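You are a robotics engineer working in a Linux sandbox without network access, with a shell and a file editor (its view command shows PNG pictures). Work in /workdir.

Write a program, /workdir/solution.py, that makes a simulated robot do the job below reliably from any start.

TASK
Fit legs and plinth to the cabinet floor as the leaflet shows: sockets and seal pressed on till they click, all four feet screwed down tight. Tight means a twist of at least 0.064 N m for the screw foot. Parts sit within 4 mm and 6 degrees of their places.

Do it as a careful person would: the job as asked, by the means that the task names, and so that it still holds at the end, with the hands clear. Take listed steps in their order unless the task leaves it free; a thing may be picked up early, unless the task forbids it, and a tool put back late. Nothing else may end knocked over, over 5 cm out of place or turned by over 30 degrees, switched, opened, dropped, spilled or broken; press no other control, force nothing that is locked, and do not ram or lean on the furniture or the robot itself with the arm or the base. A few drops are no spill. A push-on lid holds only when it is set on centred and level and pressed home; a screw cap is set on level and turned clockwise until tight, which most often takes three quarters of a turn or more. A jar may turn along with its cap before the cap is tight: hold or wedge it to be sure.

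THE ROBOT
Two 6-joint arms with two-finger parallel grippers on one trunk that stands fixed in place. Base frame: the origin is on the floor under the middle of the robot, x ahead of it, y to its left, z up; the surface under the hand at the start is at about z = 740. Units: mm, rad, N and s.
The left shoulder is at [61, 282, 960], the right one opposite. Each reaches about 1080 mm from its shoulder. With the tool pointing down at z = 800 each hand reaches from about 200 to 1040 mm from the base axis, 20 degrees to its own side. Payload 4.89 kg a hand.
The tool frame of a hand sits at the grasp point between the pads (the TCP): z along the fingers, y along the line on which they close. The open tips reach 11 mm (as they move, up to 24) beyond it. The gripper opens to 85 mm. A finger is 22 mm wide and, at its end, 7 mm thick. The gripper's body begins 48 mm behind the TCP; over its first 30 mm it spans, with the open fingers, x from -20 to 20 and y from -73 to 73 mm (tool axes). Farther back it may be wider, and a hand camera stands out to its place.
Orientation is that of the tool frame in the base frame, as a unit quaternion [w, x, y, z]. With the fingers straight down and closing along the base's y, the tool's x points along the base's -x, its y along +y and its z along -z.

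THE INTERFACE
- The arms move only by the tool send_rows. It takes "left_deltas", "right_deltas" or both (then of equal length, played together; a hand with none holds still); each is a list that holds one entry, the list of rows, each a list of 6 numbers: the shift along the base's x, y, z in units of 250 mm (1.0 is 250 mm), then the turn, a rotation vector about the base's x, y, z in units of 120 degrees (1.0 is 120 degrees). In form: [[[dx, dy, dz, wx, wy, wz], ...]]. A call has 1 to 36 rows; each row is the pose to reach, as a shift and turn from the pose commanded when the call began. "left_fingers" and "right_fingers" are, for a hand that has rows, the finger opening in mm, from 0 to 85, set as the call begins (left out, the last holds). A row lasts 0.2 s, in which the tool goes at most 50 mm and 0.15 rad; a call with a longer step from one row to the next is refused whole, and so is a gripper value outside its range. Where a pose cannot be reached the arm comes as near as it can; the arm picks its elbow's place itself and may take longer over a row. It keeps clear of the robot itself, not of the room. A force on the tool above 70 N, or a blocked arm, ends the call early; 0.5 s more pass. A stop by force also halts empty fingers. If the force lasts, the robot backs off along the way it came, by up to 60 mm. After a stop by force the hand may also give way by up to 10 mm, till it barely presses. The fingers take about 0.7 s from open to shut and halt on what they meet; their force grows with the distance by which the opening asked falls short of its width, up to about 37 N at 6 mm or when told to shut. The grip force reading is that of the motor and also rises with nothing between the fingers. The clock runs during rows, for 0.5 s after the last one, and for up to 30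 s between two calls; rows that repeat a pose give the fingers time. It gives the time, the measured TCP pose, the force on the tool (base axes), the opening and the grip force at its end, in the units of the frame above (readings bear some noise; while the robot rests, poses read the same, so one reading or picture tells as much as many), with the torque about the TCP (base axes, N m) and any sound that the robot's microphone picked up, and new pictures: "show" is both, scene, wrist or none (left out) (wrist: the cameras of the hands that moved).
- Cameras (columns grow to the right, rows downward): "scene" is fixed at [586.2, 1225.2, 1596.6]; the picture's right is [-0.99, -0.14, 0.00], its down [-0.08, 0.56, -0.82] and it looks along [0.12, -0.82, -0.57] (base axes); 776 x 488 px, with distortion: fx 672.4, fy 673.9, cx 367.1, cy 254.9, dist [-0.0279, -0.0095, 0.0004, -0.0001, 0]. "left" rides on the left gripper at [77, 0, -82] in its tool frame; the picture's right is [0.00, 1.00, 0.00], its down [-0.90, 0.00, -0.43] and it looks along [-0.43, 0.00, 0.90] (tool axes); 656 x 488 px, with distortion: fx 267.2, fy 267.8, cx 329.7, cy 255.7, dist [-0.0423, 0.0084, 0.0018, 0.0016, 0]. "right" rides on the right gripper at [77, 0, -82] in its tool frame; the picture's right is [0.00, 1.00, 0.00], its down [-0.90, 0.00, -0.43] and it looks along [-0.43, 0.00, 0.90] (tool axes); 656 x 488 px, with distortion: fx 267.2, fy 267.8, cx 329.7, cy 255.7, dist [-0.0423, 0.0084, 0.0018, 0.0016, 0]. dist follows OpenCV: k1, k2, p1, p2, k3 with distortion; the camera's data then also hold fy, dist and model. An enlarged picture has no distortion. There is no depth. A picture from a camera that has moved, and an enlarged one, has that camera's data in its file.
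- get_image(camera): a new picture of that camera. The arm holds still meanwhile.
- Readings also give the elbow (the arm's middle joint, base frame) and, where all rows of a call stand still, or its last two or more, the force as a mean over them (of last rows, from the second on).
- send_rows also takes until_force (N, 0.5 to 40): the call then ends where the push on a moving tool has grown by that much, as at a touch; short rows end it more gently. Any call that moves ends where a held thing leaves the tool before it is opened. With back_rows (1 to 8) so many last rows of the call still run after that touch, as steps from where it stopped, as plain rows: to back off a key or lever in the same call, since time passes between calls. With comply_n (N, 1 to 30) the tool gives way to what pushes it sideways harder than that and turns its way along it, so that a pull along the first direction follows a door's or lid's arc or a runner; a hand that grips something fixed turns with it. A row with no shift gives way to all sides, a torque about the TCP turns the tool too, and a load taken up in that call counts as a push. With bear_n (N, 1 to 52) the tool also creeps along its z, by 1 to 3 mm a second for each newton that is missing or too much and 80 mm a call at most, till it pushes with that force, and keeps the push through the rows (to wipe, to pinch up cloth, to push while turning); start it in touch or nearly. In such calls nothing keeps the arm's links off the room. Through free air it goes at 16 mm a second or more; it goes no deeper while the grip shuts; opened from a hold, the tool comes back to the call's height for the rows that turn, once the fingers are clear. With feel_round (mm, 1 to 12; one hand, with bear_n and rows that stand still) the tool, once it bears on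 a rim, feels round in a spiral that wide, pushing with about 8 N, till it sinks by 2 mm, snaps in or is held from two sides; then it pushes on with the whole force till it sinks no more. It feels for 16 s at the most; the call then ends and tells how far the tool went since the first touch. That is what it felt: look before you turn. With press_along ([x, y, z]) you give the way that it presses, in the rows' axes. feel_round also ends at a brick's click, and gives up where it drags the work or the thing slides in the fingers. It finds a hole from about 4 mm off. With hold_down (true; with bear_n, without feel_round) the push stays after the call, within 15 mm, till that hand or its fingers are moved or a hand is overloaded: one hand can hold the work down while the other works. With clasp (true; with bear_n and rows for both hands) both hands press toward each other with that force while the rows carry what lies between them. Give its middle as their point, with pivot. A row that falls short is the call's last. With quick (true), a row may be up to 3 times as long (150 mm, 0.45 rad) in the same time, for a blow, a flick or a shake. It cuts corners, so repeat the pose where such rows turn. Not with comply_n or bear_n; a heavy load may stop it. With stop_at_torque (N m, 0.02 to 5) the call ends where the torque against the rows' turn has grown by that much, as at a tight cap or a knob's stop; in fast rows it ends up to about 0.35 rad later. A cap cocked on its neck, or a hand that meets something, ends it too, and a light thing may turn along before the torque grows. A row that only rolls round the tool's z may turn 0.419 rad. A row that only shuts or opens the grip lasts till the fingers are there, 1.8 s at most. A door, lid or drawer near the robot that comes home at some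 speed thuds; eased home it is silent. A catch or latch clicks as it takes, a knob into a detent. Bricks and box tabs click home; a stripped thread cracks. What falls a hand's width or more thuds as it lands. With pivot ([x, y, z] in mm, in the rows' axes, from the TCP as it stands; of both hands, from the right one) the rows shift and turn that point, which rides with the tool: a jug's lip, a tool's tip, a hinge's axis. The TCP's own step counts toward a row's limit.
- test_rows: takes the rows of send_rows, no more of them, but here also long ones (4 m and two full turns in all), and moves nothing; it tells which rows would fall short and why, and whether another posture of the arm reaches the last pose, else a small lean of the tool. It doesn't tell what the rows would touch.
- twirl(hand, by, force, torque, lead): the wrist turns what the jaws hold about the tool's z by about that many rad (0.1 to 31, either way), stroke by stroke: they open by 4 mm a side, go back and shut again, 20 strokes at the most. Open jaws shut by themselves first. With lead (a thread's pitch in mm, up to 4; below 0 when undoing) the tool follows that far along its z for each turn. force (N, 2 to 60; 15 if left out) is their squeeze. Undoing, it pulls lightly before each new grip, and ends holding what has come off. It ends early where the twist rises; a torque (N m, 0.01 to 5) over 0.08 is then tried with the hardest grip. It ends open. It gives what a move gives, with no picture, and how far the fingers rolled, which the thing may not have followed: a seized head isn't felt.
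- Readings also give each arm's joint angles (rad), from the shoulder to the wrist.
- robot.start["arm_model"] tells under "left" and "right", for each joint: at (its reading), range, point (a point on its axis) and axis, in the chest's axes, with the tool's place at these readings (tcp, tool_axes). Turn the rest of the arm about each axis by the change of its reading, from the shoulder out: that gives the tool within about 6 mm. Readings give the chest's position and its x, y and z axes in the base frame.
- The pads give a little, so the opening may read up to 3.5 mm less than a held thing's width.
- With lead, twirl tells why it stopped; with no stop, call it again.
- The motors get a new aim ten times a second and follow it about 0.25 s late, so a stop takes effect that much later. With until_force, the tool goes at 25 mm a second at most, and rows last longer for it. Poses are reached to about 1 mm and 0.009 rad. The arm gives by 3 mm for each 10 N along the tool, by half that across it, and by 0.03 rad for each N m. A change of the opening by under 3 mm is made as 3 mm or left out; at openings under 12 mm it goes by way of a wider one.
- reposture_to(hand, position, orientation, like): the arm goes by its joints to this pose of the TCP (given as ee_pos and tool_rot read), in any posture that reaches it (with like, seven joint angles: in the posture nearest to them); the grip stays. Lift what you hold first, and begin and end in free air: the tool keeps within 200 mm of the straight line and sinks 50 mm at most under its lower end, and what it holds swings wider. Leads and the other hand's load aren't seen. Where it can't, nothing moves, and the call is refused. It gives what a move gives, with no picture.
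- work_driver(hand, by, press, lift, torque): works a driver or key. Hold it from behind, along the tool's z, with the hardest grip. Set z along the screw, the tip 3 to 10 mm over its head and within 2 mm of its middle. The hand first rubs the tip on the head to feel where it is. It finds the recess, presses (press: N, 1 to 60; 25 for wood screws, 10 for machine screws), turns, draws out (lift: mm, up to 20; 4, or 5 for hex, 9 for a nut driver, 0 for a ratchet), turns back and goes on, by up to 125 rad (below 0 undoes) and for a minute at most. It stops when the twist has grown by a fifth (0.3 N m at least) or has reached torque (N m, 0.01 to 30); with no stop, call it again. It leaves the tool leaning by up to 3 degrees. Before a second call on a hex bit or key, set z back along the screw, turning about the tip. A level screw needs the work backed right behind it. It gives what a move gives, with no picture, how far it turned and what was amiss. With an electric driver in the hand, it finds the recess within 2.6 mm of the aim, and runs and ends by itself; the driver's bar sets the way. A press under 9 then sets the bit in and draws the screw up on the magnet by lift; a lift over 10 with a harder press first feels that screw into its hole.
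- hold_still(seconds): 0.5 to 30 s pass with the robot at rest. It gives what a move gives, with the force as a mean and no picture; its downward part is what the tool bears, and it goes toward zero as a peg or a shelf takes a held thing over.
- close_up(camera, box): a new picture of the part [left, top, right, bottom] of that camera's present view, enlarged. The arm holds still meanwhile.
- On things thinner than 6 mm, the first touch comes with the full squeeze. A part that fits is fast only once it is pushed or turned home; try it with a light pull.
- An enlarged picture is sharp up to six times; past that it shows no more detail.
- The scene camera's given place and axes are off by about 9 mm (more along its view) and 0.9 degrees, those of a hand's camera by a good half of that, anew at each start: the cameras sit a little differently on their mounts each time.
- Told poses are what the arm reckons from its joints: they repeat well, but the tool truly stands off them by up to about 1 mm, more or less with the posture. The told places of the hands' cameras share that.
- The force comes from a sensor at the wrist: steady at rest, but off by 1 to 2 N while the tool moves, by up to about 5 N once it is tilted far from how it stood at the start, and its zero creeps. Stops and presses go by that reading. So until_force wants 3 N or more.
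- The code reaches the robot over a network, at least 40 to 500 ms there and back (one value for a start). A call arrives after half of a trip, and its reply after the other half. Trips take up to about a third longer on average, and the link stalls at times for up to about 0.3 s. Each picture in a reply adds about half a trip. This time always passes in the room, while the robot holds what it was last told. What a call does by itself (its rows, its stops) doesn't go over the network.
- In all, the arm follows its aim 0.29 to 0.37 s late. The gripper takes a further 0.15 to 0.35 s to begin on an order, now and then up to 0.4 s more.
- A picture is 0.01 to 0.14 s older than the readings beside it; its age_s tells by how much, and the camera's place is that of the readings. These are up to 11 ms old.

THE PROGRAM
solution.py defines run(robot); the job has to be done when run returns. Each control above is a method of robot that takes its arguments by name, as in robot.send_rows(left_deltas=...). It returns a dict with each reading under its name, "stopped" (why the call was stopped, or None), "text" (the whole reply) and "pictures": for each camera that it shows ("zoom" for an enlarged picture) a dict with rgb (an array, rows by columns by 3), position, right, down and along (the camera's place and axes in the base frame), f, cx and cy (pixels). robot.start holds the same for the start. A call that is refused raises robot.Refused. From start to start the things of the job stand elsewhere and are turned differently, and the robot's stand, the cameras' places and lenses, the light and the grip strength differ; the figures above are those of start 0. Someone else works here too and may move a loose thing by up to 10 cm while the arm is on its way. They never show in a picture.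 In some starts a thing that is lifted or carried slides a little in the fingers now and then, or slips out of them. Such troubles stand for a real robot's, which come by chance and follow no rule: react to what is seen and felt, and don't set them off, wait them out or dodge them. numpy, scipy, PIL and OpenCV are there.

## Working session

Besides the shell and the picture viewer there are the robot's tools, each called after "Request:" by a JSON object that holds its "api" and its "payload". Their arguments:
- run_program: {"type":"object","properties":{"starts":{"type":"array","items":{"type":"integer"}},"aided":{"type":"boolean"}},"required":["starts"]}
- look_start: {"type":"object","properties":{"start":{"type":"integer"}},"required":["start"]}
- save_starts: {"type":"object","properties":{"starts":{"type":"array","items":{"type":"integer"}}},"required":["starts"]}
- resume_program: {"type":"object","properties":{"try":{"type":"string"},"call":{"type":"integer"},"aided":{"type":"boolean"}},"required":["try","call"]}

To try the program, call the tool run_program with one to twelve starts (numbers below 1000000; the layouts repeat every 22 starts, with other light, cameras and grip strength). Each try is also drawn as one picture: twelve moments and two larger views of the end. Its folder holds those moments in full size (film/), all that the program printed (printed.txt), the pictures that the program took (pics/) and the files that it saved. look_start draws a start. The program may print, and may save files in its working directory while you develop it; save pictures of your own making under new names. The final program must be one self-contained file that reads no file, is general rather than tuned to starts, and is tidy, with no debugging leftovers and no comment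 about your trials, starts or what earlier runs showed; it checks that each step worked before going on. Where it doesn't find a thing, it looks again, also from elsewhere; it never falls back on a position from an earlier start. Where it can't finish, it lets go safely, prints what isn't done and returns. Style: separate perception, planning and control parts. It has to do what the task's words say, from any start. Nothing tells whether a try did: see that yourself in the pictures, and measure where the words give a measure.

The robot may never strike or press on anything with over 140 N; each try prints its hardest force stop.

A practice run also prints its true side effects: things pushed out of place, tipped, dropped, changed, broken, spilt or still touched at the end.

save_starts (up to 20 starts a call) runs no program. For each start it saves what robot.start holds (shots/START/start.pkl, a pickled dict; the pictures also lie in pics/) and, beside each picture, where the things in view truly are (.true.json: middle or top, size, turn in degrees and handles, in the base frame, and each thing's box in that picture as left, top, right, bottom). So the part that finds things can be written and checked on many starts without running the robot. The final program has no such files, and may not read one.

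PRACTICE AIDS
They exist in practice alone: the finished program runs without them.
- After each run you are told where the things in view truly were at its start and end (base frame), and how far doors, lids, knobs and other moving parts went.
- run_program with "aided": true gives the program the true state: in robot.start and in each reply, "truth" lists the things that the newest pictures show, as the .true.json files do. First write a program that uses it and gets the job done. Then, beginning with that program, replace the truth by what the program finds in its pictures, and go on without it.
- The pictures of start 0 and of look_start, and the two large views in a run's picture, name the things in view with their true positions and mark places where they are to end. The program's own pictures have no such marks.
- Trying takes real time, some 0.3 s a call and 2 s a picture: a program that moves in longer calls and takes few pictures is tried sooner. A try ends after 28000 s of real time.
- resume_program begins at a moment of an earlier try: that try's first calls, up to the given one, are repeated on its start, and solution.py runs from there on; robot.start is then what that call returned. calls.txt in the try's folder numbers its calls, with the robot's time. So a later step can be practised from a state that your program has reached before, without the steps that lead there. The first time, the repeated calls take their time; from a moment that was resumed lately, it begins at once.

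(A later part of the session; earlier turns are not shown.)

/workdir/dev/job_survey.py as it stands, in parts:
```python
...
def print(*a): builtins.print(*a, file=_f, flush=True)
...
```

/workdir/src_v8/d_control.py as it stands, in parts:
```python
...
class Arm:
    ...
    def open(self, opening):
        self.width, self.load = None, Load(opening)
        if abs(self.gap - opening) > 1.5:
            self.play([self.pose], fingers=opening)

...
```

```bash
cd /workdir && cat src/d_control.py && sed -n 1,260p src/a_geometry.py
```

```text
# ======================================================================================
# Control
# ======================================================================================

class Trouble(Exception):
    """A step did not work out as planned."""


class Arm:
    """One arm with its gripper and its camera."""

    def __init__(self, robot, side):
        self.robot, self.side = robot, side
        self.kinematics = Kinematics(robot.start, side)
        self.note(robot.start)
        self.sample = View(robot.start["pictures"][side])
        self.mount = inv(self.pose) @ self.sample.told
        self.correction = np.eye(4)
        self.load = Load(WIDE_OPEN)
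        self.width = None
        self.sounds = []

    def note(self, reply):
        """Take over the readings of a reply."""
        side, self.reply = self.side, reply
        self.pose = shift(*reply[side + "_ee_pos"])
        self.pose[:3, :3] = Rotation.from_quat(np.roll(reply[side + "_tool_rot"], -1)).as_matrix()
        self.joints = np.array(reply[side + "_joint angles"])[Kinematics.FREE]
        self.gap = reply[side + "_finger_gap"]
        self.force = np.array(reply.get(side + "_mean force", reply[side + "_force"]))

    def solids(self):
        _, corners = self.kinematics.chain(self.joints)
        return (hand_solids(round(self.gap)).moved(self.pose)
                + joined(rod_between(a, b, 65).grown(10) for a, b in zip(corners, corners[1:])))

    def sight(self, tool):
        """A view that only tells where things would show with the tool in this pose."""
        self.sample.pose = tool @ self.mount @ self.correction
        return self.sample

    def view(self, picture):
        hand = (finger_solids(round(self.gap)) + PALM).moved(self.pose)
        return View(picture, self.correction, hand)

    def look(self):
        return self.view(self.robot.get_image(camera=self.side)["pictures"][self.side])

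    def zoom(self, points):
        """An enlarged picture that frames these points."""
        size = self.sample.size
        pixels = self.sight(self.pose).project(points)[0].clip(0, size)
        half = np.clip(((np.ptp(pixels, axis=0) + 30) / size).max(), 1 / 5, 0.98) * size / 2
        middle = np.clip((pixels.min(0) + pixels.max(0)) / 2, half, size - half)
        frame = [int(value) for value in (*(middle - half), *(middle + half))]
        return self.view(self.robot.close_up(camera=self.side, box=frame)["pictures"]["zoom"])

    def call(self, name, **arguments):
        """Give the robot an order; tell whether it was carried out to its end."""
        try:
            self.note(getattr(self.robot, name)(**arguments))
        except self.robot.Refused as refusal:
            raise Trouble(f"the robot refused: {refusal}") from None
        text = self.reply["text"]
        self.sounds += [line for line in text.splitlines() if line.startswith("heard")]
        if self.reply["stopped"] or "out of reach" in text or "heard" in text or "leant" in text:  # DEV
            log("    !", [l[:130] for l in text.splitlines() if any(k in l for k in ("stopped", "leant", "reach", "heard", "felt", "roll", "stroke", "feel"))])  # DEV
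        CLOCK[0] = self.reply["clock"]  # DEV
        if self.width and self.gap < self.width - 7:
            self.width = None
            raise Trouble(f"the {self.side} hand has lost what it held")
        return not (self.reply["stopped"] or "out of reach" in text or "leant" in text)

    def play(self, poses, fingers=None, **options):
        """Send the tool through poses, one to a row; tell whether it got to the last."""
        if fingers is not None:
            options[self.side + "_fingers"] = float(fingers)
        while poses:
            lead = self.line(poses[0], 48, 0.145)[:-1]
            batch = list(itertools.takewhile(
                lambda pose: norm(turn_between(self.pose, pose)) < 2.8, (lead + poses)[:36]))
            poses = (lead + poses)[len(batch):]
            rows = [np.r_[(pose[:3, 3] - self.pose[:3, 3]) / 250,
                          turn_between(self.pose, pose) / np.radians(120)].tolist()
                    for pose in batch]
            if not self.call("send_rows", **{self.side + "_deltas": [rows]}, **options):
                return False
        return True

    def line(self, goal, step, angle=0.06):
        rows = max(norm(goal[:3, 3] - self.pose[:3, 3]) / step,
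                   norm(turn_between(self.pose, goal)) / angle, 1e-6)
        return [blend(self.pose, goal, share) for share in spaced(0, 1, 1 / rows)[1:]]

    def pass_through(self, poses, **options):
        """Go through poses that should be free; if the arm is held up, it backs off a little."""
        passed = [self.pose] + poses
        if (self.play(poses + poses[-1:], **options)
                and norm(poses[-1][:3, 3] - self.pose[:3, 3]) < 5):
            return
        gaps = [norm(pose[:3, 3] - self.pose[:3, 3]) for pose in passed]
        behind = [k for k in range(np.argmin(gaps)) if gaps[k] > 6]
        if behind:
            self.play(self.line(passed[behind[-1]], 10), until_force=15)
        raise Trouble(f"the {self.side} arm was stopped on its way")

    def follow(self, path, wary=False):
        """Follow a planned path; with a load, or where it is tight, slowly and only to a touch."""
        wary = wary or self.width is not None
        tight = ndimage.maximum_filter1d([wary or gap < 12 for _, gap in path], 3)
        for slow, stretch in itertools.groupby(zip(tight, path), key=lambda row: row[0]):
            self.pass_through([pose for _, (pose, _) in stretch],
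                              **({"until_force": 10} if slow else {}))

    def move(self, goal):
        """Go straight to a pose nearby, and make up for what the arm falls short."""
        self.pass_through(self.line(goal, 10, 0.04), until_force=10)
        if norm(goal[:3, 3] - self.pose[:3, 3]) > 0.2 or norm(turn_between(self.pose, goal)) > 2e-3:
            self.play([goal] * 2)

    def way_to(self, goal, obstacles, berth=0.5):
        return plan_path(self.kinematics, self.joints, goal, self.load, obstacles, berth)

    def travel(self, goal, obstacles, wary=False):
        path = self.way_to(goal, obstacles)
        if path is None:
            raise Trouble(f"there is no free way for the {self.side} arm")
        self.follow(path, wary)

    def grope(self, goal, force, step=5.0):
        """Go slowly to a pose, but stop at a touch; tell whether the way was free."""
        return self.play(self.line(goal, step), until_force=force)

    def grip(self, width):
        """Shut the fingers; tell whether they hold something of that width."""
        self.play([self.pose], fingers=0)
        self.width = width if abs(self.gap + 1 - width) < 4 else None
        return self.width is not None

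    def open(self, opening):
        self.width, self.load = None, Load(opening)
        if abs(self.gap - opening) > 1.5:
            self.play([self.pose], fingers=opening)

    def weigh(self):
        """The steady reading of the force sensor."""
        self.play([self.pose] * 2)
        return self.force

    def press(self, force, poses=None, **options):
        """Bear straight down, standing still or going through poses."""
        self.play(poses or [self.pose] * 12, bear_n=float(force), press_along=[0, 0, -1], **options)

    def unload(self, zero):
        """Let the arm spring back, till the tool bears no more than it did in free air."""
        for _ in range(6):
            strain = (self.weigh() - zero)[2]
            if strain < 3:
                break
            self.play([shift(z=0.33 * (strain - 1)) @ self.pose] * 2)

    def heard(self, *words):
        return any(word in sound for sound in self.sounds for word in words)
"""Fit the legs and the plinth to a cabinet floor, in the order of the leaflet.

The file has five parts: geometry (shapes of the kit and of the robot), perception (finding
things in pictures), planning (grasps, regrasps and paths), control (moving the arms) and the
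job itself. Lengths are in mm, and a pose is a 4 x 4 matrix.
"""
import collections
import contextlib
import functools
import itertools
from dataclasses import dataclass

import cv2
import numpy as np
from scipy import ndimage, optimize
from scipy.spatial.transform import Rotation

# ======================================================================================
# Geometry
# ======================================================================================

inv = np.linalg.inv
norm = np.linalg.norm
UP = np.array([0.0, 0.0, 1.0])


def shift(x=0.0, y=0.0, z=0.0):
    pose = np.eye(4)
    pose[:3, 3] = x, y, z
    return pose


def spin(rotvec):
    pose = np.eye(4)
    pose[:3, :3] = Rotation.from_rotvec(rotvec).as_matrix()
    return pose


def turn(axis, degrees):
    return spin(np.radians(degrees) * np.eye(3)["xyz".index(axis)])


def apply(pose, points):
    """Points (M, 3) carried by one pose, or by each of a stack of poses."""
    return points @ np.swapaxes(pose[..., :3, :3], -1, -2) + pose[..., None, :3, 3]


def nudge(pose, twist, about):
    """The pose shifted by twist[:3] and turned by twist[3:] about a point."""
    return shift(*(about + twist[:3])) @ spin(twist[3:]) @ shift(*-about) @ pose


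def turn_between(a, b):
    """Rotation vector, in base axes, that takes the axes of pose a to those of pose b."""
    return Rotation.from_matrix(b[:3, :3] @ a[:3, :3].T).as_rotvec()


def blend(a, b, share):
    pose = spin(share * turn_between(a, b)) @ a
    pose[:3, 3] = a[:3, 3] + share * (b[:3, 3] - a[:3, 3])
    return pose


def heading(pose):
    return np.degrees(np.arctan2(pose[1, 0], pose[0, 0]))


def lean(pose):
    return np.degrees(np.arccos(np.clip(pose[..., 2, 2], -1, 1)))


def grid(*axes):
    return np.stack(np.meshgrid(*axes, indexing="ij"), -1).reshape(-1, len(axes))


def spaced(low, high, step):
    return np.linspace(low, high, int(np.ceil(abs(high - low) / step)) + 1)


def circle(radius, step):
    angles = spaced(0, 2 * np.pi, min(step / radius, 0.8))[:-1]
    return np.c_[np.cos(angles), np.sin(angles), np.zeros(len(angles))]


class Solids:
    """A set of boxes and round rods, each with a frame of its own."""

    def __init__(self, frames=(), halves=(), rounds=()):
        self.frames = np.reshape(frames, (-1, 4, 4)).astype(float)
        self.halves = np.reshape(halves, (-1, 3)).astype(float)
        self.rounds = np.array(rounds, bool)

    def __add__(self, other):
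        return Solids(np.concatenate([self.frames, other.frames]),
                      np.concatenate([self.halves, other.halves]),
                      np.concatenate([self.rounds, other.rounds]))

    def __iter__(self):
        return zip(self.frames, self.halves, self.rounds)

    def moved(self, pose):
        return Solids(pose @ self.frames, self.halves, self.rounds)

    def grown(self, by):
        return Solids(self.frames, np.maximum(self.halves + by, 0.01), self.rounds)

    def local(self, points):
        return (points - self.frames[:, None, :3, 3]) @ self.frames[:, :3, :3]

    def distances(self, points):
        """Signed distance of each point (columns) from each solid (rows)."""
        p = np.abs(self.local(points))
        p[self.rounds, :, 0] = np.hypot(p[self.rounds, :, 0], p[self.rounds, :, 1])
        p[self.rounds, :, 1] = -1e6
        p -= self.halves[:, None]
        return norm(np.maximum(p, 0), axis=2) + np.minimum(p.max(2), 0)

    def distance(self, points):
        return self.distances(points).min(0, initial=1e3)

    def only(self, keep):
        return Solids(self.frames[keep], self.halves[keep], self.rounds[keep])

    def near(self, point, reach):
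        return self.only(self.distances(point[None])[:, 0] < reach)

    def hide(self, points, eye):
        """Which of the points these solids hide from the eye."""
        start = self.local(points)
        way = self.local(eye[None]) - start
        way[np.abs(way) < 1e-9] = 1e-9
        a, b = (-self.halves[:, None] - start) / way, (self.halves[:, None] - start) / way
        enter, leave = np.minimum(a, b), np.maximum(a, b)
        s, w = start[self.rounds, :, :2], way[self.rounds, :, :2]
        square = (w * w).sum(2)
        middle = -(s * w).sum(2) / square
        chord = middle ** 2 - ((s * s).sum(2) - self.halves[self.rounds, :1] ** 2) / square
        chord = np.sign(chord) * np.sqrt(np.abs(chord))
        enter[self.rounds, :, :2] = (middle - chord)[..., None]
        leave[self.rounds, :, :2] = (middle + chord)[..., None]
        return (np.maximum(enter.max(2), 0) < np.minimum(leave.min(2), 1)).any(0)

    def corners(self):
        """For each solid, points whose convex hull it is."""
        for frame, half, is_round in self:
            if is_round:
                ring = circle(1, 0.4)
                unit = np.r_[ring + UP, ring - UP]
            else:
                unit = grid((-1, 1), (-1, 1), (-1, 1))
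            yield apply(frame, unit * half)

    def skin(self, step):
        """Points spread over the outer surface."""
        found = []
        for frame, half, is_round in self:
            if is_round:
                ring = circle(half[0], step) * half[0]
                points = np.concatenate([ring + UP * z for z in spaced(-half[2], half[2], step)]
                                        + [np.array([UP, -UP]) * half[2]])
            else:
                points = grid(*(spaced(-h, h, step) for h in half))
                points = points[(np.abs(points) > half - 1e-6).any(1)]
            found.append(apply(frame, points))
        points = np.concatenate(found)
        return points[self.distance(points) > -0.5]


def box(x0, x1, y0, y1, z0, z1):
    low, high = np.array([x0, y0, z0]), np.array([x1, y1, z1])
    return Solids(shift(*(low + high) / 2), np.abs(high - low) / 2, [False])


def rod(radius, z0, z1, x=0.0, y=0.0):
    return Solids(shift(x, y, (z0 + z1) / 2), [radius, radius, (z1 - z0) / 2], [True])


def rod_between(a, b, radius):
    way = (b - a) / norm(b - a)
    frame = shift(*a)
    frame[:3, :3] = Rotation.align_vectors(way, UP)[0].as_matrix()
    return rod(radius, 0, norm(b - a)).moved(frame)


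def joined(solids):
    return sum(solids, Solids())


def line_edge(a, b, step=3.0):
    """Edge samples are rows of a point and the direction of the edge there."""
    a, b = np.array(a, float), np.array(b, float)
    count = max(2, int(norm(b - a) / step))
    points = a + np.outer((np.arange(count) + 1) / (count + 1), b - a)
    return np.c_[points, np.tile((b - a) / norm(b - a), (count, 1))]


def round_edge(radius, z, x=0.0, y=0.0, step=3.0):
    ring = circle(radius, step)
    return np.c_[ring * radius + (x, y, z), np.cross(UP, ring)]


def moved_edges(pose, edges):
    return np.c_[apply(pose, edges[:, :3]), edges[:, 3:] @ pose[:3, :3].T]


def square_edge(x0, x1, y0, y1, z, step=3.0):
    ends = [(x0, y0, z), (x1, y0, z), (x1, y1, z), (x0, y1, z)]
    return np.concatenate([line_edge(ends[i - 1], ends[i], step) for i in range(4)])


def box_edges(x0, x1, y0, y1, z0, z1, step=3.0):
    posts = [line_edge((x, y, z0), (x, y, z1), step) for x in (x0, x1) for y in (y0, y1)]
    return np.concatenate(posts + [square_edge(x0, x1, y0, y1, z, step) for z in (z0, z1)])


class Shape:
    """What a kind of thing looks like and what room it takes, in its own frame."""

    def __init__(self, name, tone, solids, edges, barrels=(), folds=1, bore=None, lookalikes=()):
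        self.name, self.tone, self.solids = name, tone, solids
        self.edges = np.concatenate(edges)
        self.barrels = barrels        # (x, y, radius, z0, z1) of round walls seen in outline
        self.folds = folds            # turns about z that look the same; 0 if it is round
        self.bore = bore or Solids()  # room inside the solids that is in fact empty
        corners = np.concatenate(list(solids.corners()))
        self.middle = (corners.min(0) + corners.max(0)) / 2
        self.radius = norm(corners - self.middle, axis=1).max()
        self.skin = solids.skin(max(7.0, self.radius / 12))
        self.round, self.long = folds not in (1, 2), self.radius > 100
        self.lookalikes = [shift(*self.middle) @ twist @ shift(*-self.middle)
                           for twist in lookalikes]

    def centre(self, pose):
        return apply(pose, self.middle[None])[..., 0, :]

    def differs(self, a, b):
        """How far two poses lie apart, in mm and degrees; the roll of a round thing is ignored."""
        if self.round:
            angle = lean(inv(a) @ b)
        else:
            angle = np.degrees(norm(turn_between(self.twin_near(a, b), b)))
        return norm(self.centre(a) - self.centre(b)), angle

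    def twins(self):
        """The turns of the frame that leave the thing as it is."""
        count = self.folds or 12
        return np.array([turn("z", 360 * i / count) for i in range(count)])

    def twin_near(self, pose, other):
        return min(pose @ self.twins(), key=lambda twin: norm(turn_between(twin, other)))

    def outline(self, eye):
        """All edge samples for an eye at this place, hidden ones included."""
        found = [self.edges]
        for x, y, radius, z0, z1 in self.barrels:
            away = np.hypot(eye[0] - x, eye[1] - y)
            if away > 1.2 * radius:
                toward, spread = np.arctan2(eye[1] - y, eye[0] - x), np.arccos(radius / away)
                for angle in (toward - spread, toward + spread):
                    at = x + radius * np.cos(angle), y + radius * np.sin(angle)
```

```bash
cd /workdir && sed -n 260,510p src/a_geometry.py
```

```text
                    at = x + radius * np.cos(angle), y + radius * np.sin(angle)
                    found.append(line_edge((*at, z0), (*at, z1), 2.0))
        return np.concatenate(found)


# The origin of a part is on its axis at its lower face, and z points up as the part is fitted.
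SOCKET = Shape(
    "leg socket", "grey",
    box(-33, 33, -25, 25, 0, 5) + rod(22, 5, 29) + rod(21, 29, 30)
    + rod(4.7, -10, 0, x=-20) + rod(4.7, -10, 0, x=20),
    [box_edges(-32.7, 32.7, -24.7, 24.7, 0.3, 4.7), round_edge(21, 30),
     square_edge(-11.35, 11.35, -11.35, 11.35, 30, 1.5)],
    barrels=[(0, 0, 22, 5, 29)], folds=2,
    lookalikes=[turn("z", roll) for roll in range(30, 180, 30)])
TUBE = Shape(
    "leg tube", "grey", box(-11, 11, -11, 11, 0, 24) + rod(16, 24, 98) + rod(14, 98, 100),
    [box_edges(-10.8, 10.8, -10.8, 10.8, 0.2, 24, 1.5), round_edge(16, 24), round_edge(14, 100)],
    barrels=[(0, 0, 16, 24, 78), (0, 0, 15.7, 78, 98)], folds=4,
    lookalikes=[turn("y", end) @ turn("z", roll) for end in (0, 180) for roll in range(0, 90, 18)]
    + [shift(z=-20), shift(z=20)])
CLIP = Shape(
    "plinth clip", "red",
    rod(21, 0, 14) + box(20, 47, -6.5, 6.5, 0, 8) + rod(4, 8, 19, x=40) + rod(1.5, 19, 24, x=40),
    [round_edge(radius, z) for radius in (16.5, 21) for z in (0, 14)]
    + [round_edge(4, 19, x=40, step=1.5), round_edge(1.5, 24, x=40),
       box_edges(20, 46.8, -6.3, 6.3, 0.2, 7.8, 2.0)],
    barrels=[(0, 0, 21, 0, 14), (40, 0, 4, 8, 19)], bore=rod(16.5, -20, 34),
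    lookalikes=[shift(z=-10) @ turn("x", 180)])
FOOT = Shape(
    "screw foot", "grey", rod(20, 0, 24) + rod(26.8, 24, 34),
    [round_edge(20, 0), round_edge(26.8, 24), round_edge(26.8, 34)],
    barrels=[(0, 0, 20, 0, 24), (0, 0, 26.8, 24, 34)], folds=0, lookalikes=[turn("x", 180)])
BOARD = Shape(
    "plinth board", "blue",
    box(-150, 150, -8, 8, 0, 115)
    + joined(box(x - 13.5, x + 13.5, 8, 36, 40, 45) + box(x - 13.5, x + 13.5, 8, 11, 45, 64)
             for x in (-100, 100)),
    [box_edges(-149.8, 149.8, -7.8, 7.8, 0.2, 114.8, 6.0)]
    + [line_edge((x, -7.8, 114.8), (x, 7.8, 114.8), 1.5) for x in (-149.8, 149.8)]
    + [edge for x in (-100, 100)
       for edge in (box_edges(x - 13.5, x + 13.5, 11, 36, 40, 45, 2.0),
                    square_edge(x - 6.75, x + 6.75, 21.25, 30.75, 45, 1.5),
                    box_edges(x - 13.5, x + 13.5, 8, 11, 45, 64))],
    lookalikes=[shift(y=-28) @ turn("z", 180), turn("y", 180), shift(y=-28) @ turn("x", 180)])
SEAL = Shape(
    "plinth seal", "white",
    box(-150, 150, -11.5, 11.5, 11, 14)
    + joined(box(-150, 150, 8.5 * side, 11.5 * side, 0, 11) for side in (-1, 1)),
    [square_edge(-149.8, 149.8, -11.3, 11.3, 13.8, 4.0)]
    + [line_edge((-150, side * y, z), (150, side * y, z), 4.0)
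       for side in (-1, 1) for y, z in ((11.3, 0), (8.6, 0), (8.5, 11))]
    + [line_edge((x, -11.3, 13.8), (x, 11.3, 13.8), 1.5) for x in (-149.8, 149.8)]
    + [line_edge((x, y, 0), (x, y, 11), 2.0)
       for x in (-150, 150) for y in (-11.3, -8.6, 8.6, 11.3)],
    folds=2, lookalikes=[turn("x", roll) for roll in range(30, 360, 30)])

# The floor's origin is the middle of its upper face, with x toward the yellow stripe.
LEGS = [(x, y) for x in (45, -85) for y in (-100, 100)]
HOLES = np.array([(x, y + side, 0.0) for x, y in LEGS for side in (-20, 20)])
STRIPE = (103.5, 118.5)
FLOOR = Shape(
    "cabinet floor", "white", box(-130, 130, -150, 150, -18, 0),
    [square_edge(-130, 130, -150, 150, 0, 10.0)]
    + [line_edge((x, -150, 0), (x, 150, 0), 12.0) for x in STRIPE]
    + [round_edge(5, 0, x, y) for x, y, _ in HOLES])
LEAFLET = Shape(
    "leaflet", "white", box(0, 297, -210, 210, -130, 0).moved(turn("y", -60)),
    [moved_edges(turn("y", -60), square_edge(0, 297, -210, 210, 0, 10.0))])

# What stands fixed around the floor, in the floor's frame.
BENCH_Z, TRAY_Z = -30.0, -18.0
BENCH = box(-205, 495, -600, 600, -90, BENCH_Z)
TRAY = box(-165, 165, -445, 445, BENCH_Z, TRAY_Z)
FIXTURES = (
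    joined(box(x - 4, x + 4, y - 28, y + 28, TRAY_Z, -6)
           for x in (-141, -109, -56, -24) for y in (300, 400))
    + joined(box(30, 150, *span, TRAY_Z, 5) for span in ((289, 303), (327, 383), (407, 421)))
    + joined(box(*span, 289, 421, TRAY_Z, 5) for span in ((30, 42), (66, 114), (138, 150)))
    + joined(box(x * 100, x * 141, y * 151, y * 161, TRAY_Z, -7)
             + box(x * 131, x * 141, y * 118, y * 161, TRAY_Z, -7)
             for x in (-1, 1) for y in (-1, 1))
    + joined(box(x * 115, x * 139, y - 5, y + 5, TRAY_Z, 12) for x in (-1, 1) for y in (-432, -404))
    + box(-110, 110, -361, -349, TRAY_Z, 0))

# Where each part belongs, in the floor's frame.
SEATS = {
    SOCKET: [shift(x, y, 0) @ turn("z", 90) for x, y in LEGS],
    TUBE: [shift(x, y, 8) for x, y in LEGS],
    CLIP: [shift(x, y, 30) for x, y in LEGS[:2]],
    FOOT: [shift(x, y, 86) for x, y in LEGS],
    BOARD: [shift(111, 0, 0) @ turn("z", 90)],
    SEAL: [shift(111, 0, 104) @ turn("z", 90)],
}
BASE = Shape("floor with its sockets", "white",
             FLOOR.solids + joined(SOCKET.solids.moved(seat) for seat in SEATS[SOCKET]),
             [FLOOR.edges] + [moved_edges(seat, SOCKET.edges) for seat in SEATS[SOCKET]])


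@dataclass
class Joint:
    """How a kind of part goes onto what carries it, its host."""
    entry: float    # height over its seat at which it meets the host
    home: float     # height under which it is surely in
    zone: Solids    # where it does so; the host's edges in there are the marks to aim by
    push: float     # N
    wiggle: float   # degrees by which it is turned to and fro if it catches
    slant: float    # degrees of slant of the hand that begin to matter
    releases: list  # where it may be let go, relative to its seat, each with a cost
    snaps: bool = False


def rocked(degrees, y, z):
    return shift(0, y, z) @ turn("x", degrees) @ shift(0, -y, -z)


JOINTS = {
    SOCKET: Joint(10, -3, rod(30, -1, 1), 50, 4, 20, [(shift(), 0)], snaps=True),
    TUBE: Joint(22, 4, rod(25, 21, 23), 10, 7, 35, [(shift(), 0)]),
    CLIP: Joint(78, 4, rod(20, 77, 79), 8, 3, 30, [(shift(z=z), z / 7) for z in (0, 7, 14)]),
    FOOT: Joint(22, 4, rod(20, 21, 23), 6, 7, 25, [(shift(z=9), 0)]),
    BOARD: Joint(14, 7, rod(9, 37, 56, -100, 26) + rod(9, 37, 56, 100, 26), 8, 1.2, 50,
                 [(shift(), 0), (rocked(-4, 26, 42), 3)]),
    SEAL: Joint(11, -3, box(-150, 150, -9, 9, 10, 12), 50, 0.7, 40, [(shift(), 0)], snaps=True),
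}

FINGERS_DOWN = turn("y", 180)
WIDE_OPEN = 85.0


def finger_reach(gap):
    """How far the finger tips reach beyond the TCP; the linkage swings them out as they shut."""
    return 24 - 57.15 * (0.995 - np.sqrt(1 - (gap / 114.3 - 0.1) ** 2))


def slanted_link(y0, z0, y1, z1, half_width, half_thickness):
    length = np.hypot(y1 - y0, z1 - z0)
    link = box(-half_width, half_width, -half_thickness, half_thickness, -5, length + 5)
    return link.moved(shift(0, y0, z0) @ spin([np.arctan2(y0 - y1, z1 - z0), 0, 0]))


@functools.lru_cache(maxsize=None)
def finger_solids(gap):
    """Both fingers with their links, in the tool's frame."""
    tip, pad = finger_reach(gap), gap / 2
    elbow = np.interp(gap, (16, 50, 85), (58, 66, 64)), np.interp(gap, (16, 85), (-68, -86))
    finger = (box(-11, 11, pad, pad + 7, tip - 38, tip)
              + box(-11, 11, pad + 7, pad + 13, tip - 42, tip - 6)
              + box(-14, 14, pad + 2, pad + 33, tip - 57, tip - 40)
              + slanted_link(13, -77, pad + 8, tip - 45, 20, 6)
              + slanted_link(*elbow, pad + 27, tip - 52, 12, 7))
    return finger + finger.moved(turn("z", 180))


PALM = box(-20, 20, -42, 42, -103, -62) + box(-20, 20, -20, 20, -62, -46)
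LENS = np.array([77.0, 0.0, -82.0])
HAND_BODY = (rod(39, -195, -103) + box(-56, -30, -16, 16, -120, -82)
             + box(-14, 14, -14, 14, -28, 0).moved(shift(*LENS) @ turn("y", -25.5))
             + box(38, 75, -8, 8, -127, -100))


@functools.lru_cache(maxsize=None)
def hand_solids(gap):
    return finger_solids(gap) + PALM + HAND_BODY


@functools.lru_cache(maxsize=None)
def hand_skin(gap):
    """Points on the hand, close together at the finger tips."""
    fingers = finger_solids(gap)
    fine = fingers.skin(7.5)
    coarse = (fingers + PALM + HAND_BODY).skin(20.0)
    return np.r_[fine[fine[:, 2] > finger_reach(gap) - 24], coarse]


class Kinematics:
    """Closed-form kinematics of one arm, with the elbow up and the wrist as at the start."""

    FREE = [0, 1, 3, 4, 5, 6]

    def __init__(self, start, side):
        model = start["arm_model"][side]
        points = np.array(model["point"])[self.FREE]
        axes = np.array(model["axis"])[self.FREE]
        self.sign = 1.0 if side == "left" else -1.0
        self.base = points[0] + start["chest position"]
        self.limits = np.array(model["range"])[self.FREE]
        across = axes[1] / norm(axes[1])
        steps = np.diff(points, axis=0)
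        self.upper, self.fore = norm(np.cross(steps[1:3], across), axis=1)
        self.offset = (points[4] - points[0]) @ across
        self.link = abs(steps[4] @ axes[4])
        self.tool = abs((np.array(model["tcp"]) - points[4]) @ axes[5])

    def solve(self, poses):
        """Joint angles for a stack of poses, and the room (mm) that is left to the arm's reach.

        The room is negative where a pose is out of reach or beyond a joint's range.
        """
        wrist = poses[..., :3, 3] - self.tool * poses[..., :3, 2] - self.base
        radius = np.maximum(np.hypot(wrist[..., 0], wrist[..., 1]), abs(self.offset) + 1)
        head = np.arctan2(wrist[..., 1], wrist[..., 0]) - np.arcsin(self.offset / radius)
        cos, sin = np.cos(head)[..., None], np.sin(head)[..., None]
        ahead = cos * poses[..., 0, :3] + sin * poses[..., 1, :3]
        aside = cos * poses[..., 1, :3] - sin * poses[..., 0, :3]
        axes = np.stack([ahead, aside, poses[..., 2, :3]], -2)
        x, z = axes[..., 0], axes[..., 2]
        bend = np.arccos(np.clip(-self.sign * z[..., 1], -1, 1))
        pitch = np.arctan2(-z[..., 0], -z[..., 2])
        back = np.stack([-np.cos(pitch), 0 * pitch, np.sin(pitch)], -1)
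        roll = np.arctan2((x * np.cross(z, back)).sum(-1), (x * back).sum(-1))
        out = np.sqrt(radius ** 2 - self.offset ** 2) + self.link * back[..., 0]
        high = wrist[..., 2] + self.link * back[..., 2]
        span = np.hypot(out, high)
        elbow = np.arccos(np.clip((span ** 2 - self.upper ** 2 - self.fore ** 2)
                                  / (2 * self.upper * self.fore), -1, 1))
        shoulder = np.arctan2(out, high) - np.arctan2(self.fore * np.sin(elbow),
                                                      self.upper + self.fore * np.cos(elbow))
        joints = np.stack([-self.sign * head, shoulder, elbow, shoulder + elbow - pitch, bend,
                           -self.sign * roll], -1)
        spare = np.minimum(joints - self.limits[:, 0], self.limits[:, 1] - joints)
        allowed = ((np.delete(spare, 2, -1).min(-1) > 0.1) & (np.sin(bend) > 0.3)
                   & (joints[..., 3] > 0.45) & (elbow < 2.5))
        return joints, np.where(allowed, self.upper + self.fore - 0.3 - span, -1e3)

    def chain(self, joints):
        """The tool's pose, and the corners of the arm from the shoulder to the wrist."""
        q = joints
        frame = shift(*self.base) @ spin([0, 0, -self.sign * q[0]])
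        frame = frame @ spin([0, q[1], 0])
        corners = [(frame @ (0, self.offset, 0, 1))[:3]]
        frame = frame @ shift(z=self.upper)
        corners += [(frame @ (0, self.offset, 0, 1))[:3], frame[:3, 3]]
        frame = frame @ spin([0, q[2], 0]) @ shift(z=self.fore)
        corners.append(frame[:3, 3])
        frame = frame @ shift(y=self.offset) @ spin([0, -q[3], 0])
        corners.append(frame[:3, 3])
        frame = frame @ shift(x=self.link) @ spin([self.sign * (q[4] - np.pi / 2), 0, 0])
        corners.append(frame[:3, 3])
        tool = frame @ FINGERS_DOWN @ spin([0, 0, -self.sign * q[5]]) @ shift(z=self.tool)
        corners.append((tool @ (0, 0, -195, 1))[:3])
        return tool, np.array(corners)

    def balls(self, joints):
        """Centres and radii of balls that hold the arm, the hand apart."""
        _, corners = self.chain(joints)
        centres, radii = [corners[3:4]], [80]
        for a, b, count, radius in zip(corners, corners[1:], (6, 3, 8, 3, 3, 2),
                                       (70, 70, 66, 66, 62, 56)):
            centres.append(np.linspace(a, b, count))
            radii += [radius] * count
        return np.concatenate(centres), np.array(radii, float)
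```

```bash
cd /workdir && cat /tmp/t5.py; cat dev/lost.py; cat dev/job_flip.py; cat dev/job_drop.py; cat dev/aids.py dev/rec.py; ls runs
```

```text
import sys; sys.path.insert(0,'/workdir/dev')
from lost import *
def rng(run,t0,t1):
    L=pickle.load(open(f'runs/{run}/log.pkl','rb')); clock=0; out=[]
    for n,(name,kw,r) in enumerate(L):
        clock=r.get('clock',clock)
        if name=='get_image' and t0<clock<t1: out.append(n)
    return out[0],out[-1]
run='020_start77'
sc,views,truth=setup(run,*rng(run,1796,1817.5),14); sc.discover(views)
R=Replay('runs/'+run); F=Surveyor(R); F.scene=sc
for k in range(3):
    tr=plan_transfer(F.arms,sc,BOARD,0); print(tr and (tr.arm.side,tr.cost,tr.grasp[:3,3],180-lean(tr.grasp),tr.end.seat,lean(tr.end.pose),tr.end.pose[:3,3]))
    if not tr or tr.end.seat is not None: break
    tr.thing.pose=tr.end.pose
print([(t.shape.name,t.pose) for t in sc.loose()])
"""a scene with the first n parts fitted, and the views of a later stretch of a run"""
import sys; sys.path.insert(0,'/workdir/dev')
from data import *
def later(run,a,b):
    lib.LOG[0]=False
    views,floor,truth,R=load(run,54); corr={v.side:inv(v.told)@v.pose for v in views}
    arms={s:Arm(R,s) for s in('left','right')}; out=[]
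    for n,(name,kw,r) in enumerate(R.log[:b+1]):
        if 'left_ee_pos' in r:
            for x in arms.values(): x.note(r)
        if n>=a and name=='get_image':
            x=arms[kw['camera']]; x.correction=corr[x.side]; out.append(x.view(with_pixels(run,n,r)['pictures'][x.side]))
    return [v for v in views if not v.zoomed],out,floor,R
def setup(run,a,b,nfit,keep=()):
    first,views,floor,R=later('runs/'+run,a,b)
    sc=Scene(floor)
    for v in first+views: v.tray=tray_colour(v,floor)
    sc.leaflet=Thing(LEAFLET,find_leaflet([v for v in first if v.tray is not None],floor))
    for sh,k in sc.vacant()[:nfit]: sc.things.append(Thing(sh,sc.seat(sh,k),k,True))
    lib.LOG[0]=True
    truth={(t['name'],tuple(t['centre'])):t for _,_,r in R.log[a:b+1] for t in r.get('truth',[])}
    return sc,[v for v in views if v.tray is not None],list(truth.values())


class _Dropper:
    """Dev only: lets go of some carried parts on the way, unknown to the program."""

    def __init__(self, robot):
        self._robot, self.start, self.Refused = robot, robot.start, robot.Refused
        self.rng = np.random.default_rng(int(abs(sum(robot.start["left_ee_pos"]) + sum(robot.start["right_ee_pos"])) * 10))
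        kinds = [SOCKET, TUBE, CLIP, FOOT, BOARD, SEAL]
        self.todo = {kinds[k]: self.rng.integers(len(SEATS[kinds[k]])) for k in self.rng.choice(6, DROPS, False, np.array(WEIGHTS) / sum(WEIGHTS))}
        self.fitter, self.transfer, self.left = None, None, None
        log("DROPS", {s.name: int(n) for s, n in self.todo.items()})

    def __getattr__(self, name):
        return getattr(self._robot, name)

    def send_rows(self, **kw):
        transfer = self.fitter.carried
        side = "left" if "left_deltas" in kw else "right"
        if transfer and transfer.arm.side == side and transfer.arm.width and kw.get("until_force") in (10, 14):
            shape = transfer.thing.shape
            if shape in self.todo and len(self.fitter.scene.fitted(shape)) >= self.todo[shape]:
                if transfer is not self.transfer:
                    way = norm(transfer.end.pose[:3, 3] - transfer.thing.pose[:3, 3])
                    self.transfer, self.left = transfer, self.rng.uniform(30, 45 + way)
                rows = np.array(kw[side + "_deltas"][0])
                done = np.cumsum(norm(np.diff(np.r_[[[0, 0, 0]], rows[:, :3]], axis=0), axis=1)) * 250
                if done[-1] > self.left:
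                    count = max(1, int(np.searchsorted(done, self.left)))
                    reply = self._robot.send_rows(**dict(kw, **{side + "_deltas": [rows[:count].tolist()]}))
                    del self.todo[shape]
                    log("DROP", shape.name, reply[side + "_ee_pos"], reply["clock"])
                    print("[dev] dropped", shape.name)
                    for gap in (min(85, transfer.width + 14), 0):
                        reply = self._robot.send_rows(**{side + "_deltas": [[[0.0] * 6] * 3], side + "_fingers": float(gap)})
                    return dict(reply, stopped="the held thing left the tool")
                self.left -= done[-1]
        return self._robot.send_rows(**kw)


DROPS, WEIGHTS = 1, (1, 2, 1, 1, 0.0, 0.0)
_Fitter = Fitter


def Fitter(robot):
    dropper = _Dropper(robot)
    dropper.fitter = _Fitter(dropper)
    return dropper.fitter


_plan, _steps = plan_transfer, []


def plan_transfer(arms, scene, shape, seat):
    """Dev only: the seal is first turned over on purpose, by way of the feet."""
    global resting_turns
    if shape is SEAL and len(_steps) < 2:
        thing = scene.loose(SEAL)[0]
        obstacles = scene.obstacles(thing)
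        if lean(thing.pose) < 45:
            fake = Thing(SEAL, turn("x", 90))
            poses = [pose for pose, _ in bridging_places(scene, fake) if lean(pose) > 45]
        else:
            angle = 90 if int(scene.floor.pose[0, 3] * 1000) % 3 == 0 else 143
            old, resting_turns = resting_turns, lambda thing: [(turn("x", angle * way), 10 * (angle > 90)) for way in (-1, 1)]
            poses = [pose for pose, _ in resting_places(scene, thing, False)]
            resting_turns = old
        _steps.append(1)
        transfer = best_transfer(thing, start_station(arms, scene, thing), [Station(arms, SEAL, pose, obstacles) for pose in poses])
        log("FLIP", transfer and lean(transfer.end.pose))
        if transfer:
            return transfer
    return _plan(arms, scene, shape, seat)


class _Dropper:
    """Dev only: lets go of some carried parts on the way, unknown to the program."""

    def __init__(self, robot):
        self._robot, self.start, self.Refused = robot, robot.start, robot.Refused
        self.rng = np.random.default_rng(int(abs(sum(robot.start["left_ee_pos"]) + sum(robot.start["right_ee_pos"])) * 10))
        kinds = [SOCKET, TUBE, CLIP, FOOT, BOARD, SEAL]
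        self.todo = {kinds[k]: self.rng.integers(len(SEATS[kinds[k]])) for k in self.rng.choice(6, DROPS, False, np.array(WEIGHTS) / sum(WEIGHTS))}
        self.fitter, self.transfer, self.left = None, None, None
        log("DROPS", {s.name: int(n) for s, n in self.todo.items()})

    def __getattr__(self, name):
        return getattr(self._robot, name)

    def send_rows(self, **kw):
        transfer = self.fitter.carried
        side = "left" if "left_deltas" in kw else "right"
        if transfer and transfer.arm.side == side and transfer.arm.width and kw.get("until_force") in (10, 14):
            shape = transfer.thing.shape
            if shape in self.todo and len(self.fitter.scene.fitted(shape)) >= self.todo[shape]:
                if transfer is not self.transfer:
                    way = norm(transfer.end.pose[:3, 3] - transfer.thing.pose[:3, 3])
                    self.transfer, self.left = transfer, self.rng.uniform(30, 45 + way)
                rows = np.array(kw[side + "_deltas"][0])
                done = np.cumsum(norm(np.diff(np.r_[[[0, 0, 0]], rows[:, :3]], axis=0), axis=1)) * 250
                if done[-1] > self.left:
                    count = max(1, int(np.searchsorted(done, self.left)))
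                    reply = self._robot.send_rows(**dict(kw, **{side + "_deltas": [rows[:count].tolist()]}))
                    del self.todo[shape]
                    log("DROP", shape.name, reply[side + "_ee_pos"], reply["clock"])
                    print("[dev] dropped", shape.name)
                    for gap in (min(85, transfer.width + 14), 0):
                        reply = self._robot.send_rows(**{side + "_deltas": [[[0.0] * 6] * 3], side + "_fingers": float(gap)})
                    return dict(reply, stopped="the held thing left the tool")
                self.left -= done[-1]
        return self._robot.send_rows(**kw)


DROPS, WEIGHTS = 1, (1, 1, 1, 0.5, 1.2, 6)
_Fitter = Fitter


def Fitter(robot):
    dropper = _Dropper(robot)
    dropper.fitter = _Fitter(dropper)
    return dropper.fitter


def diff(shape, a, b, axes=np.eye(4)):
    twin = min(shape.twins(), key=lambda t: norm(turn_between(a @ t, b)))
    r = axes[:3, :3].T
    return f"d{(r @ (shape.centre(b) - shape.centre(a))).round(1)} r{(r @ np.degrees(turn_between(a @ twin, b))).round(1)}"


_snaps = []


def snap(name, view, shape, pose):
    im = np.ascontiguousarray((255 * (view.rgb[:, :, ::-1] / 255.) ** 0.7).astype(np.uint8))
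    points = apply(pose, shape.outline(apply(inv(pose), view.eye[None])[0])[:, :3])
    seen = ~(shape.solids.grown(-0.7).moved(pose) + view.blockers).hide(points, view.eye)
    uv, d = view.project(points[seen])
    for u in uv[d > 20]:
        cv2.circle(im, tuple(np.rint(u * 16).clip(-1e6, 1e6).astype(int)), 20, (0, 255, 0), -1, cv2.LINE_AA, 4)
    _snaps.append(name)
    cv2.imwrite(f"s{len(_snaps):03d}_{name}_{shape.name.split()[-1]}.jpg", im)


CLOCK = [0]


import pickle as _pickle, time as _time, traceback as _traceback

np.set_printoptions(precision=2, suppress=True, linewidth=200)
_devfile = open("dev.txt", "w")


def log(*a):
    print(*a, file=_devfile, flush=True)



class _Recorder:
    """Dev only: logs every call and reply (without pixels) for offline replay."""

    def __init__(self, robot):
        self._robot, self.start, self.Refused = robot, robot.start, robot.Refused
        self.log = [("start", {}, self._strip(robot.start))]
        self.real = 0.0

    @staticmethod
    def _strip(reply):
        out = dict(reply)
        out["pictures"] = {k: {a: b for a, b in v.items() if a != "rgb"}
                           for k, v in reply.get("pictures", {}).items()}
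        return out

    def __getattr__(self, name):
        def call(**kw):
            t = _time.time()
            try:
                reply = getattr(self._robot, name)(**kw)
            except self.Refused as e:
                self.log.append((name, kw, {"refused": str(e)}))
                raise
            self.real += _time.time() - t
            self.log.append((name, kw, self._strip(reply)))
            return reply
        return call


_plain_run = run


def run(robot):
    global REC
    REC = _Recorder(robot)
    t = _time.time()
    try:
        _plain_run(REC)
    except Exception:
        print(_traceback.format_exc()[-700:]); log(_traceback.format_exc())
    finally:
        clock = [r["clock"] for _, _, r in REC.log if "clock" in r][-1]
        pics = sum(len(r.get("pictures", {})) for _, _, r in REC.log)
        print(f"[dev] real {_time.time() - t:.0f} s (robot {REC.real:.0f}, cpu {_time.process_time():.0f}), "
              f"sim {clock:.0f} s, calls {len(REC.log) - 1}, pictures {pics}")
        _pickle.dump(REC.log, open("log.pkl", "wb"))
002_start1
004_start0
005_start0
006_start0
007_start0
008_start0
009_start0
010_start0
011_start0
012_start0
012_start14
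012_start3
013_start22
013_start23
013_start24
013_start25
013_start26
013_start27
013_start28
013_start29
013_start30
013_start31
013_start35
013_start36
014_start22
014_start23
014_start24
014_start31
015_start22
015_start23
015_start28
015_start31
016_start44
016_start45
016_start46
016_start47
016_start48
016_start49
016_start50
016_start51
016_start52
016_start53
016_start54
016_start55
018_start56
018_start57
018_start58
018_start59
018_start60
018_start61
018_start62
018_start63
018_start64
018_start65
018_start66
018_start68
019_start48
019_start52
019_start53
019_start54
019_start55
019_start56
019_start59
019_start61
019_start65
019_start69
019_start70
019_start72
020_start73
020_start74
020_start75
020_start76
020_start77
020_start78
020_start79
020_start80
020_start81
020_start82
020_start83
020_start84
021_start101
021_start102
021_start119
021_start85
021_start86
021_start89
021_start90
021_start91
021_start94
021_start96
021_start97
021_start98
022_start103
022_start104
022_start108
022_start110
022_start111
022_start112
022_start113
022_start115
022_start116
022_start118
022_start120
022_start124
```

```bash
cd /workdir && grep -n -A14 "^screw foot 3" runs/022_start104/dev.txt | head -60; python3 - <<'E'
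import glob,re,collections
res=collections.defaultdict(list)
for f in sorted(glob.glob('runs/01[689]*/dev.txt')+glob.glob('runs/02*/dev.txt')):
    cur=None
    for l in open(f):
        m=re.match(r'(leg socket|leg tube|plinth clip|screw foot|plinth board|plinth seal) \d \[',l)
        if m: cur=m.group(1)
        m=re.match(r'  touch h (-?[\d.]+)',l)
        if m: res[cur].append(float(m.group(1)))
import numpy as np
for k,v in res.items():
    v=np.array(v); print(k,len(v)); 
    h,e=np.histogram(v,bins=[-9,-3,-2,-1,0,1,2,3,4,5,6,7,8,10,12,14,16,20,25,30,60,100]); print('  ',[(int(a),int(b)) for a,b in zip(e,h) if b])
E
```

```text
232:screw foot 3 [1440 s]: right from [ 816. -226.  769.] tilt 10 cost 0.3 
233-  inspect q 0.81/113 d[0.6 0.1 0.1] r[ 0.1 -0.2 -0. ]
234-  at grasp [-0.3 -0.3 -0.2]
235-  lifted 52.7 [ 1.5 -0.5 -0.3]
236-  in hand q 0.79/113 d[0.4 0.5 0.2] r[-0.1 -0.1  0.1]
237-  in hand q 0.75/118 d[-1.4 -0.2 -0.4] r[0.3 0.4 0.1]
238-  host q 0.81/104 d[-1.8  2.6  0.7] r[-0.1  0.2  0. ]
239-    ! ["stopped in row 8 (right hand): the force on the tool changed by as much as was asked; the commanded pose now lies on the row's lin"]
240-  touch h 4.2 [ 0.1 -0.1] [-0.2  0.3  1.6]
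241-  feel h 4.1 [2.1 1.2] [-0.5  0.2  5.8]
242-  unloaded h 4.2 [2.1 1.3] [-3.  -0.9  2.7]
243-  wiggle h 4.1 [2.4 1.5] [-3.  -2.2  7. ]
244-  unloaded h 4.2 [2.6 1.2] [-2.5 -0.6  2.6]
245-  feel h 4.1 [4.1 2.7] [-1.4  0.2  5.7]
246-  unloaded h 4.3 [4.3 2.7] [-2.6  0.2  2. ]
leg socket 269
   [(5, 7), (6, 36), (7, 130), (8, 90), (10, 6)]
leg tube 262
   [(-2, 2), (-1, 20), (0, 111), (1, 11), (2, 4), (7, 1), (10, 1), (12, 1), (16, 45), (20, 66)]
plinth clip 127
   [(-3, 13), (-2, 40), (-1, 43), (0, 25), (1, 5), (5, 1)]
screw foot 252
   [(-2, 8), (-1, 69), (0, 116), (1, 46), (2, 12), (4, 1)]
plinth board 60
   [(-2, 6), (-1, 21), (0, 13), (1, 15), (2, 2), (4, 3)]
plinth seal 45
   [(0, 2), (1, 14), (2, 16), (3, 3), (4, 3), (5, 2), (7, 1), (10, 2), (12, 2)]
```

```bash
cd /workdir && grep -n -B12 -A22 "no way" runs/022_start120/dev.txt | head -90
```

```text
151-  touch h -2.3 [0.4 0.4] [0.8 0.3 0.1]
152-  inspect q 0.78/158 d[-0.5 -0.4  2.4] r[ 0.  -0.3 -0.9]
153-  off seat d[1.1 0.1 2.4] r[ 0.  -0.3 -0.9]
154-plinth clip 1 [744 s]: left from [993. 373. 762.] tilt 10 cost 6.8 
155-  inspect q 0.80/192 d[ 1.2  0.7 -0.2] r[-0.6 -0.   0.3]
156-  at grasp [-0.8 -0.4 -0.9]
157-  lifted 40.4 [ 0.4 -0.2 -0.7]
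158-  in hand q 0.81/123 d[ 0.   0.6 -0.2] r[-0.1 -0.2  1. ]
159-    ! ['heard: thud', 'stopped in row 4 (left hand): the held thing left the tool; the commanded pose is now the measured one']
160-TROUBLE the left hand has lost what it held 781.1
161-  search [958. 375. 943.] ['plinth clip']
162-  found plinth clip [937.2 313.5 767.2] lean 90 q 0.63
163:TROUBLE no way is found to bring a plinth clip to its place 799.9
164-  search [937. 313. 767.] ['plinth clip']
165-  found plinth clip [936.9 313.4 767.4] lean 90 q 0.63
166:TROUBLE no way is found to bring a plinth clip to its place 816.5
167-  search [937. 313. 767.] ['plinth clip']
168-  found plinth clip [936.7 313.3 767.5] lean 91 q 0.63
169:TROUBLE no way is found to bring a plinth clip to its place 833.2
170-  search [937. 313. 767.] ['plinth clip']
171-  found plinth clip [936.9 313.3 767.3] lean 90 q 0.61
172:TROUBLE no way is found to bring a plinth clip to its place 850.1
173-  search [937. 313. 767.] ['plinth clip']
174-  found plinth clip [936.7 313.3 767.7] lean 90 q 0.61
175:TROUBLE no way is found to bring a plinth clip to its place 866.9
176-  search [937. 313. 768.] ['plinth clip']
177-  found plinth clip [936.8 313.2 767.4] lean 91 q 0.62
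178:TROUBLE no way is found to bring a plinth clip to its place 883.7
179-  search [937. 313. 767.] ['plinth clip']
180-  found plinth clip [936.8 313.5 767.4] lean 90 q 0.62
181:TROUBLE no way is found to bring a plinth clip to its place 900.3
```

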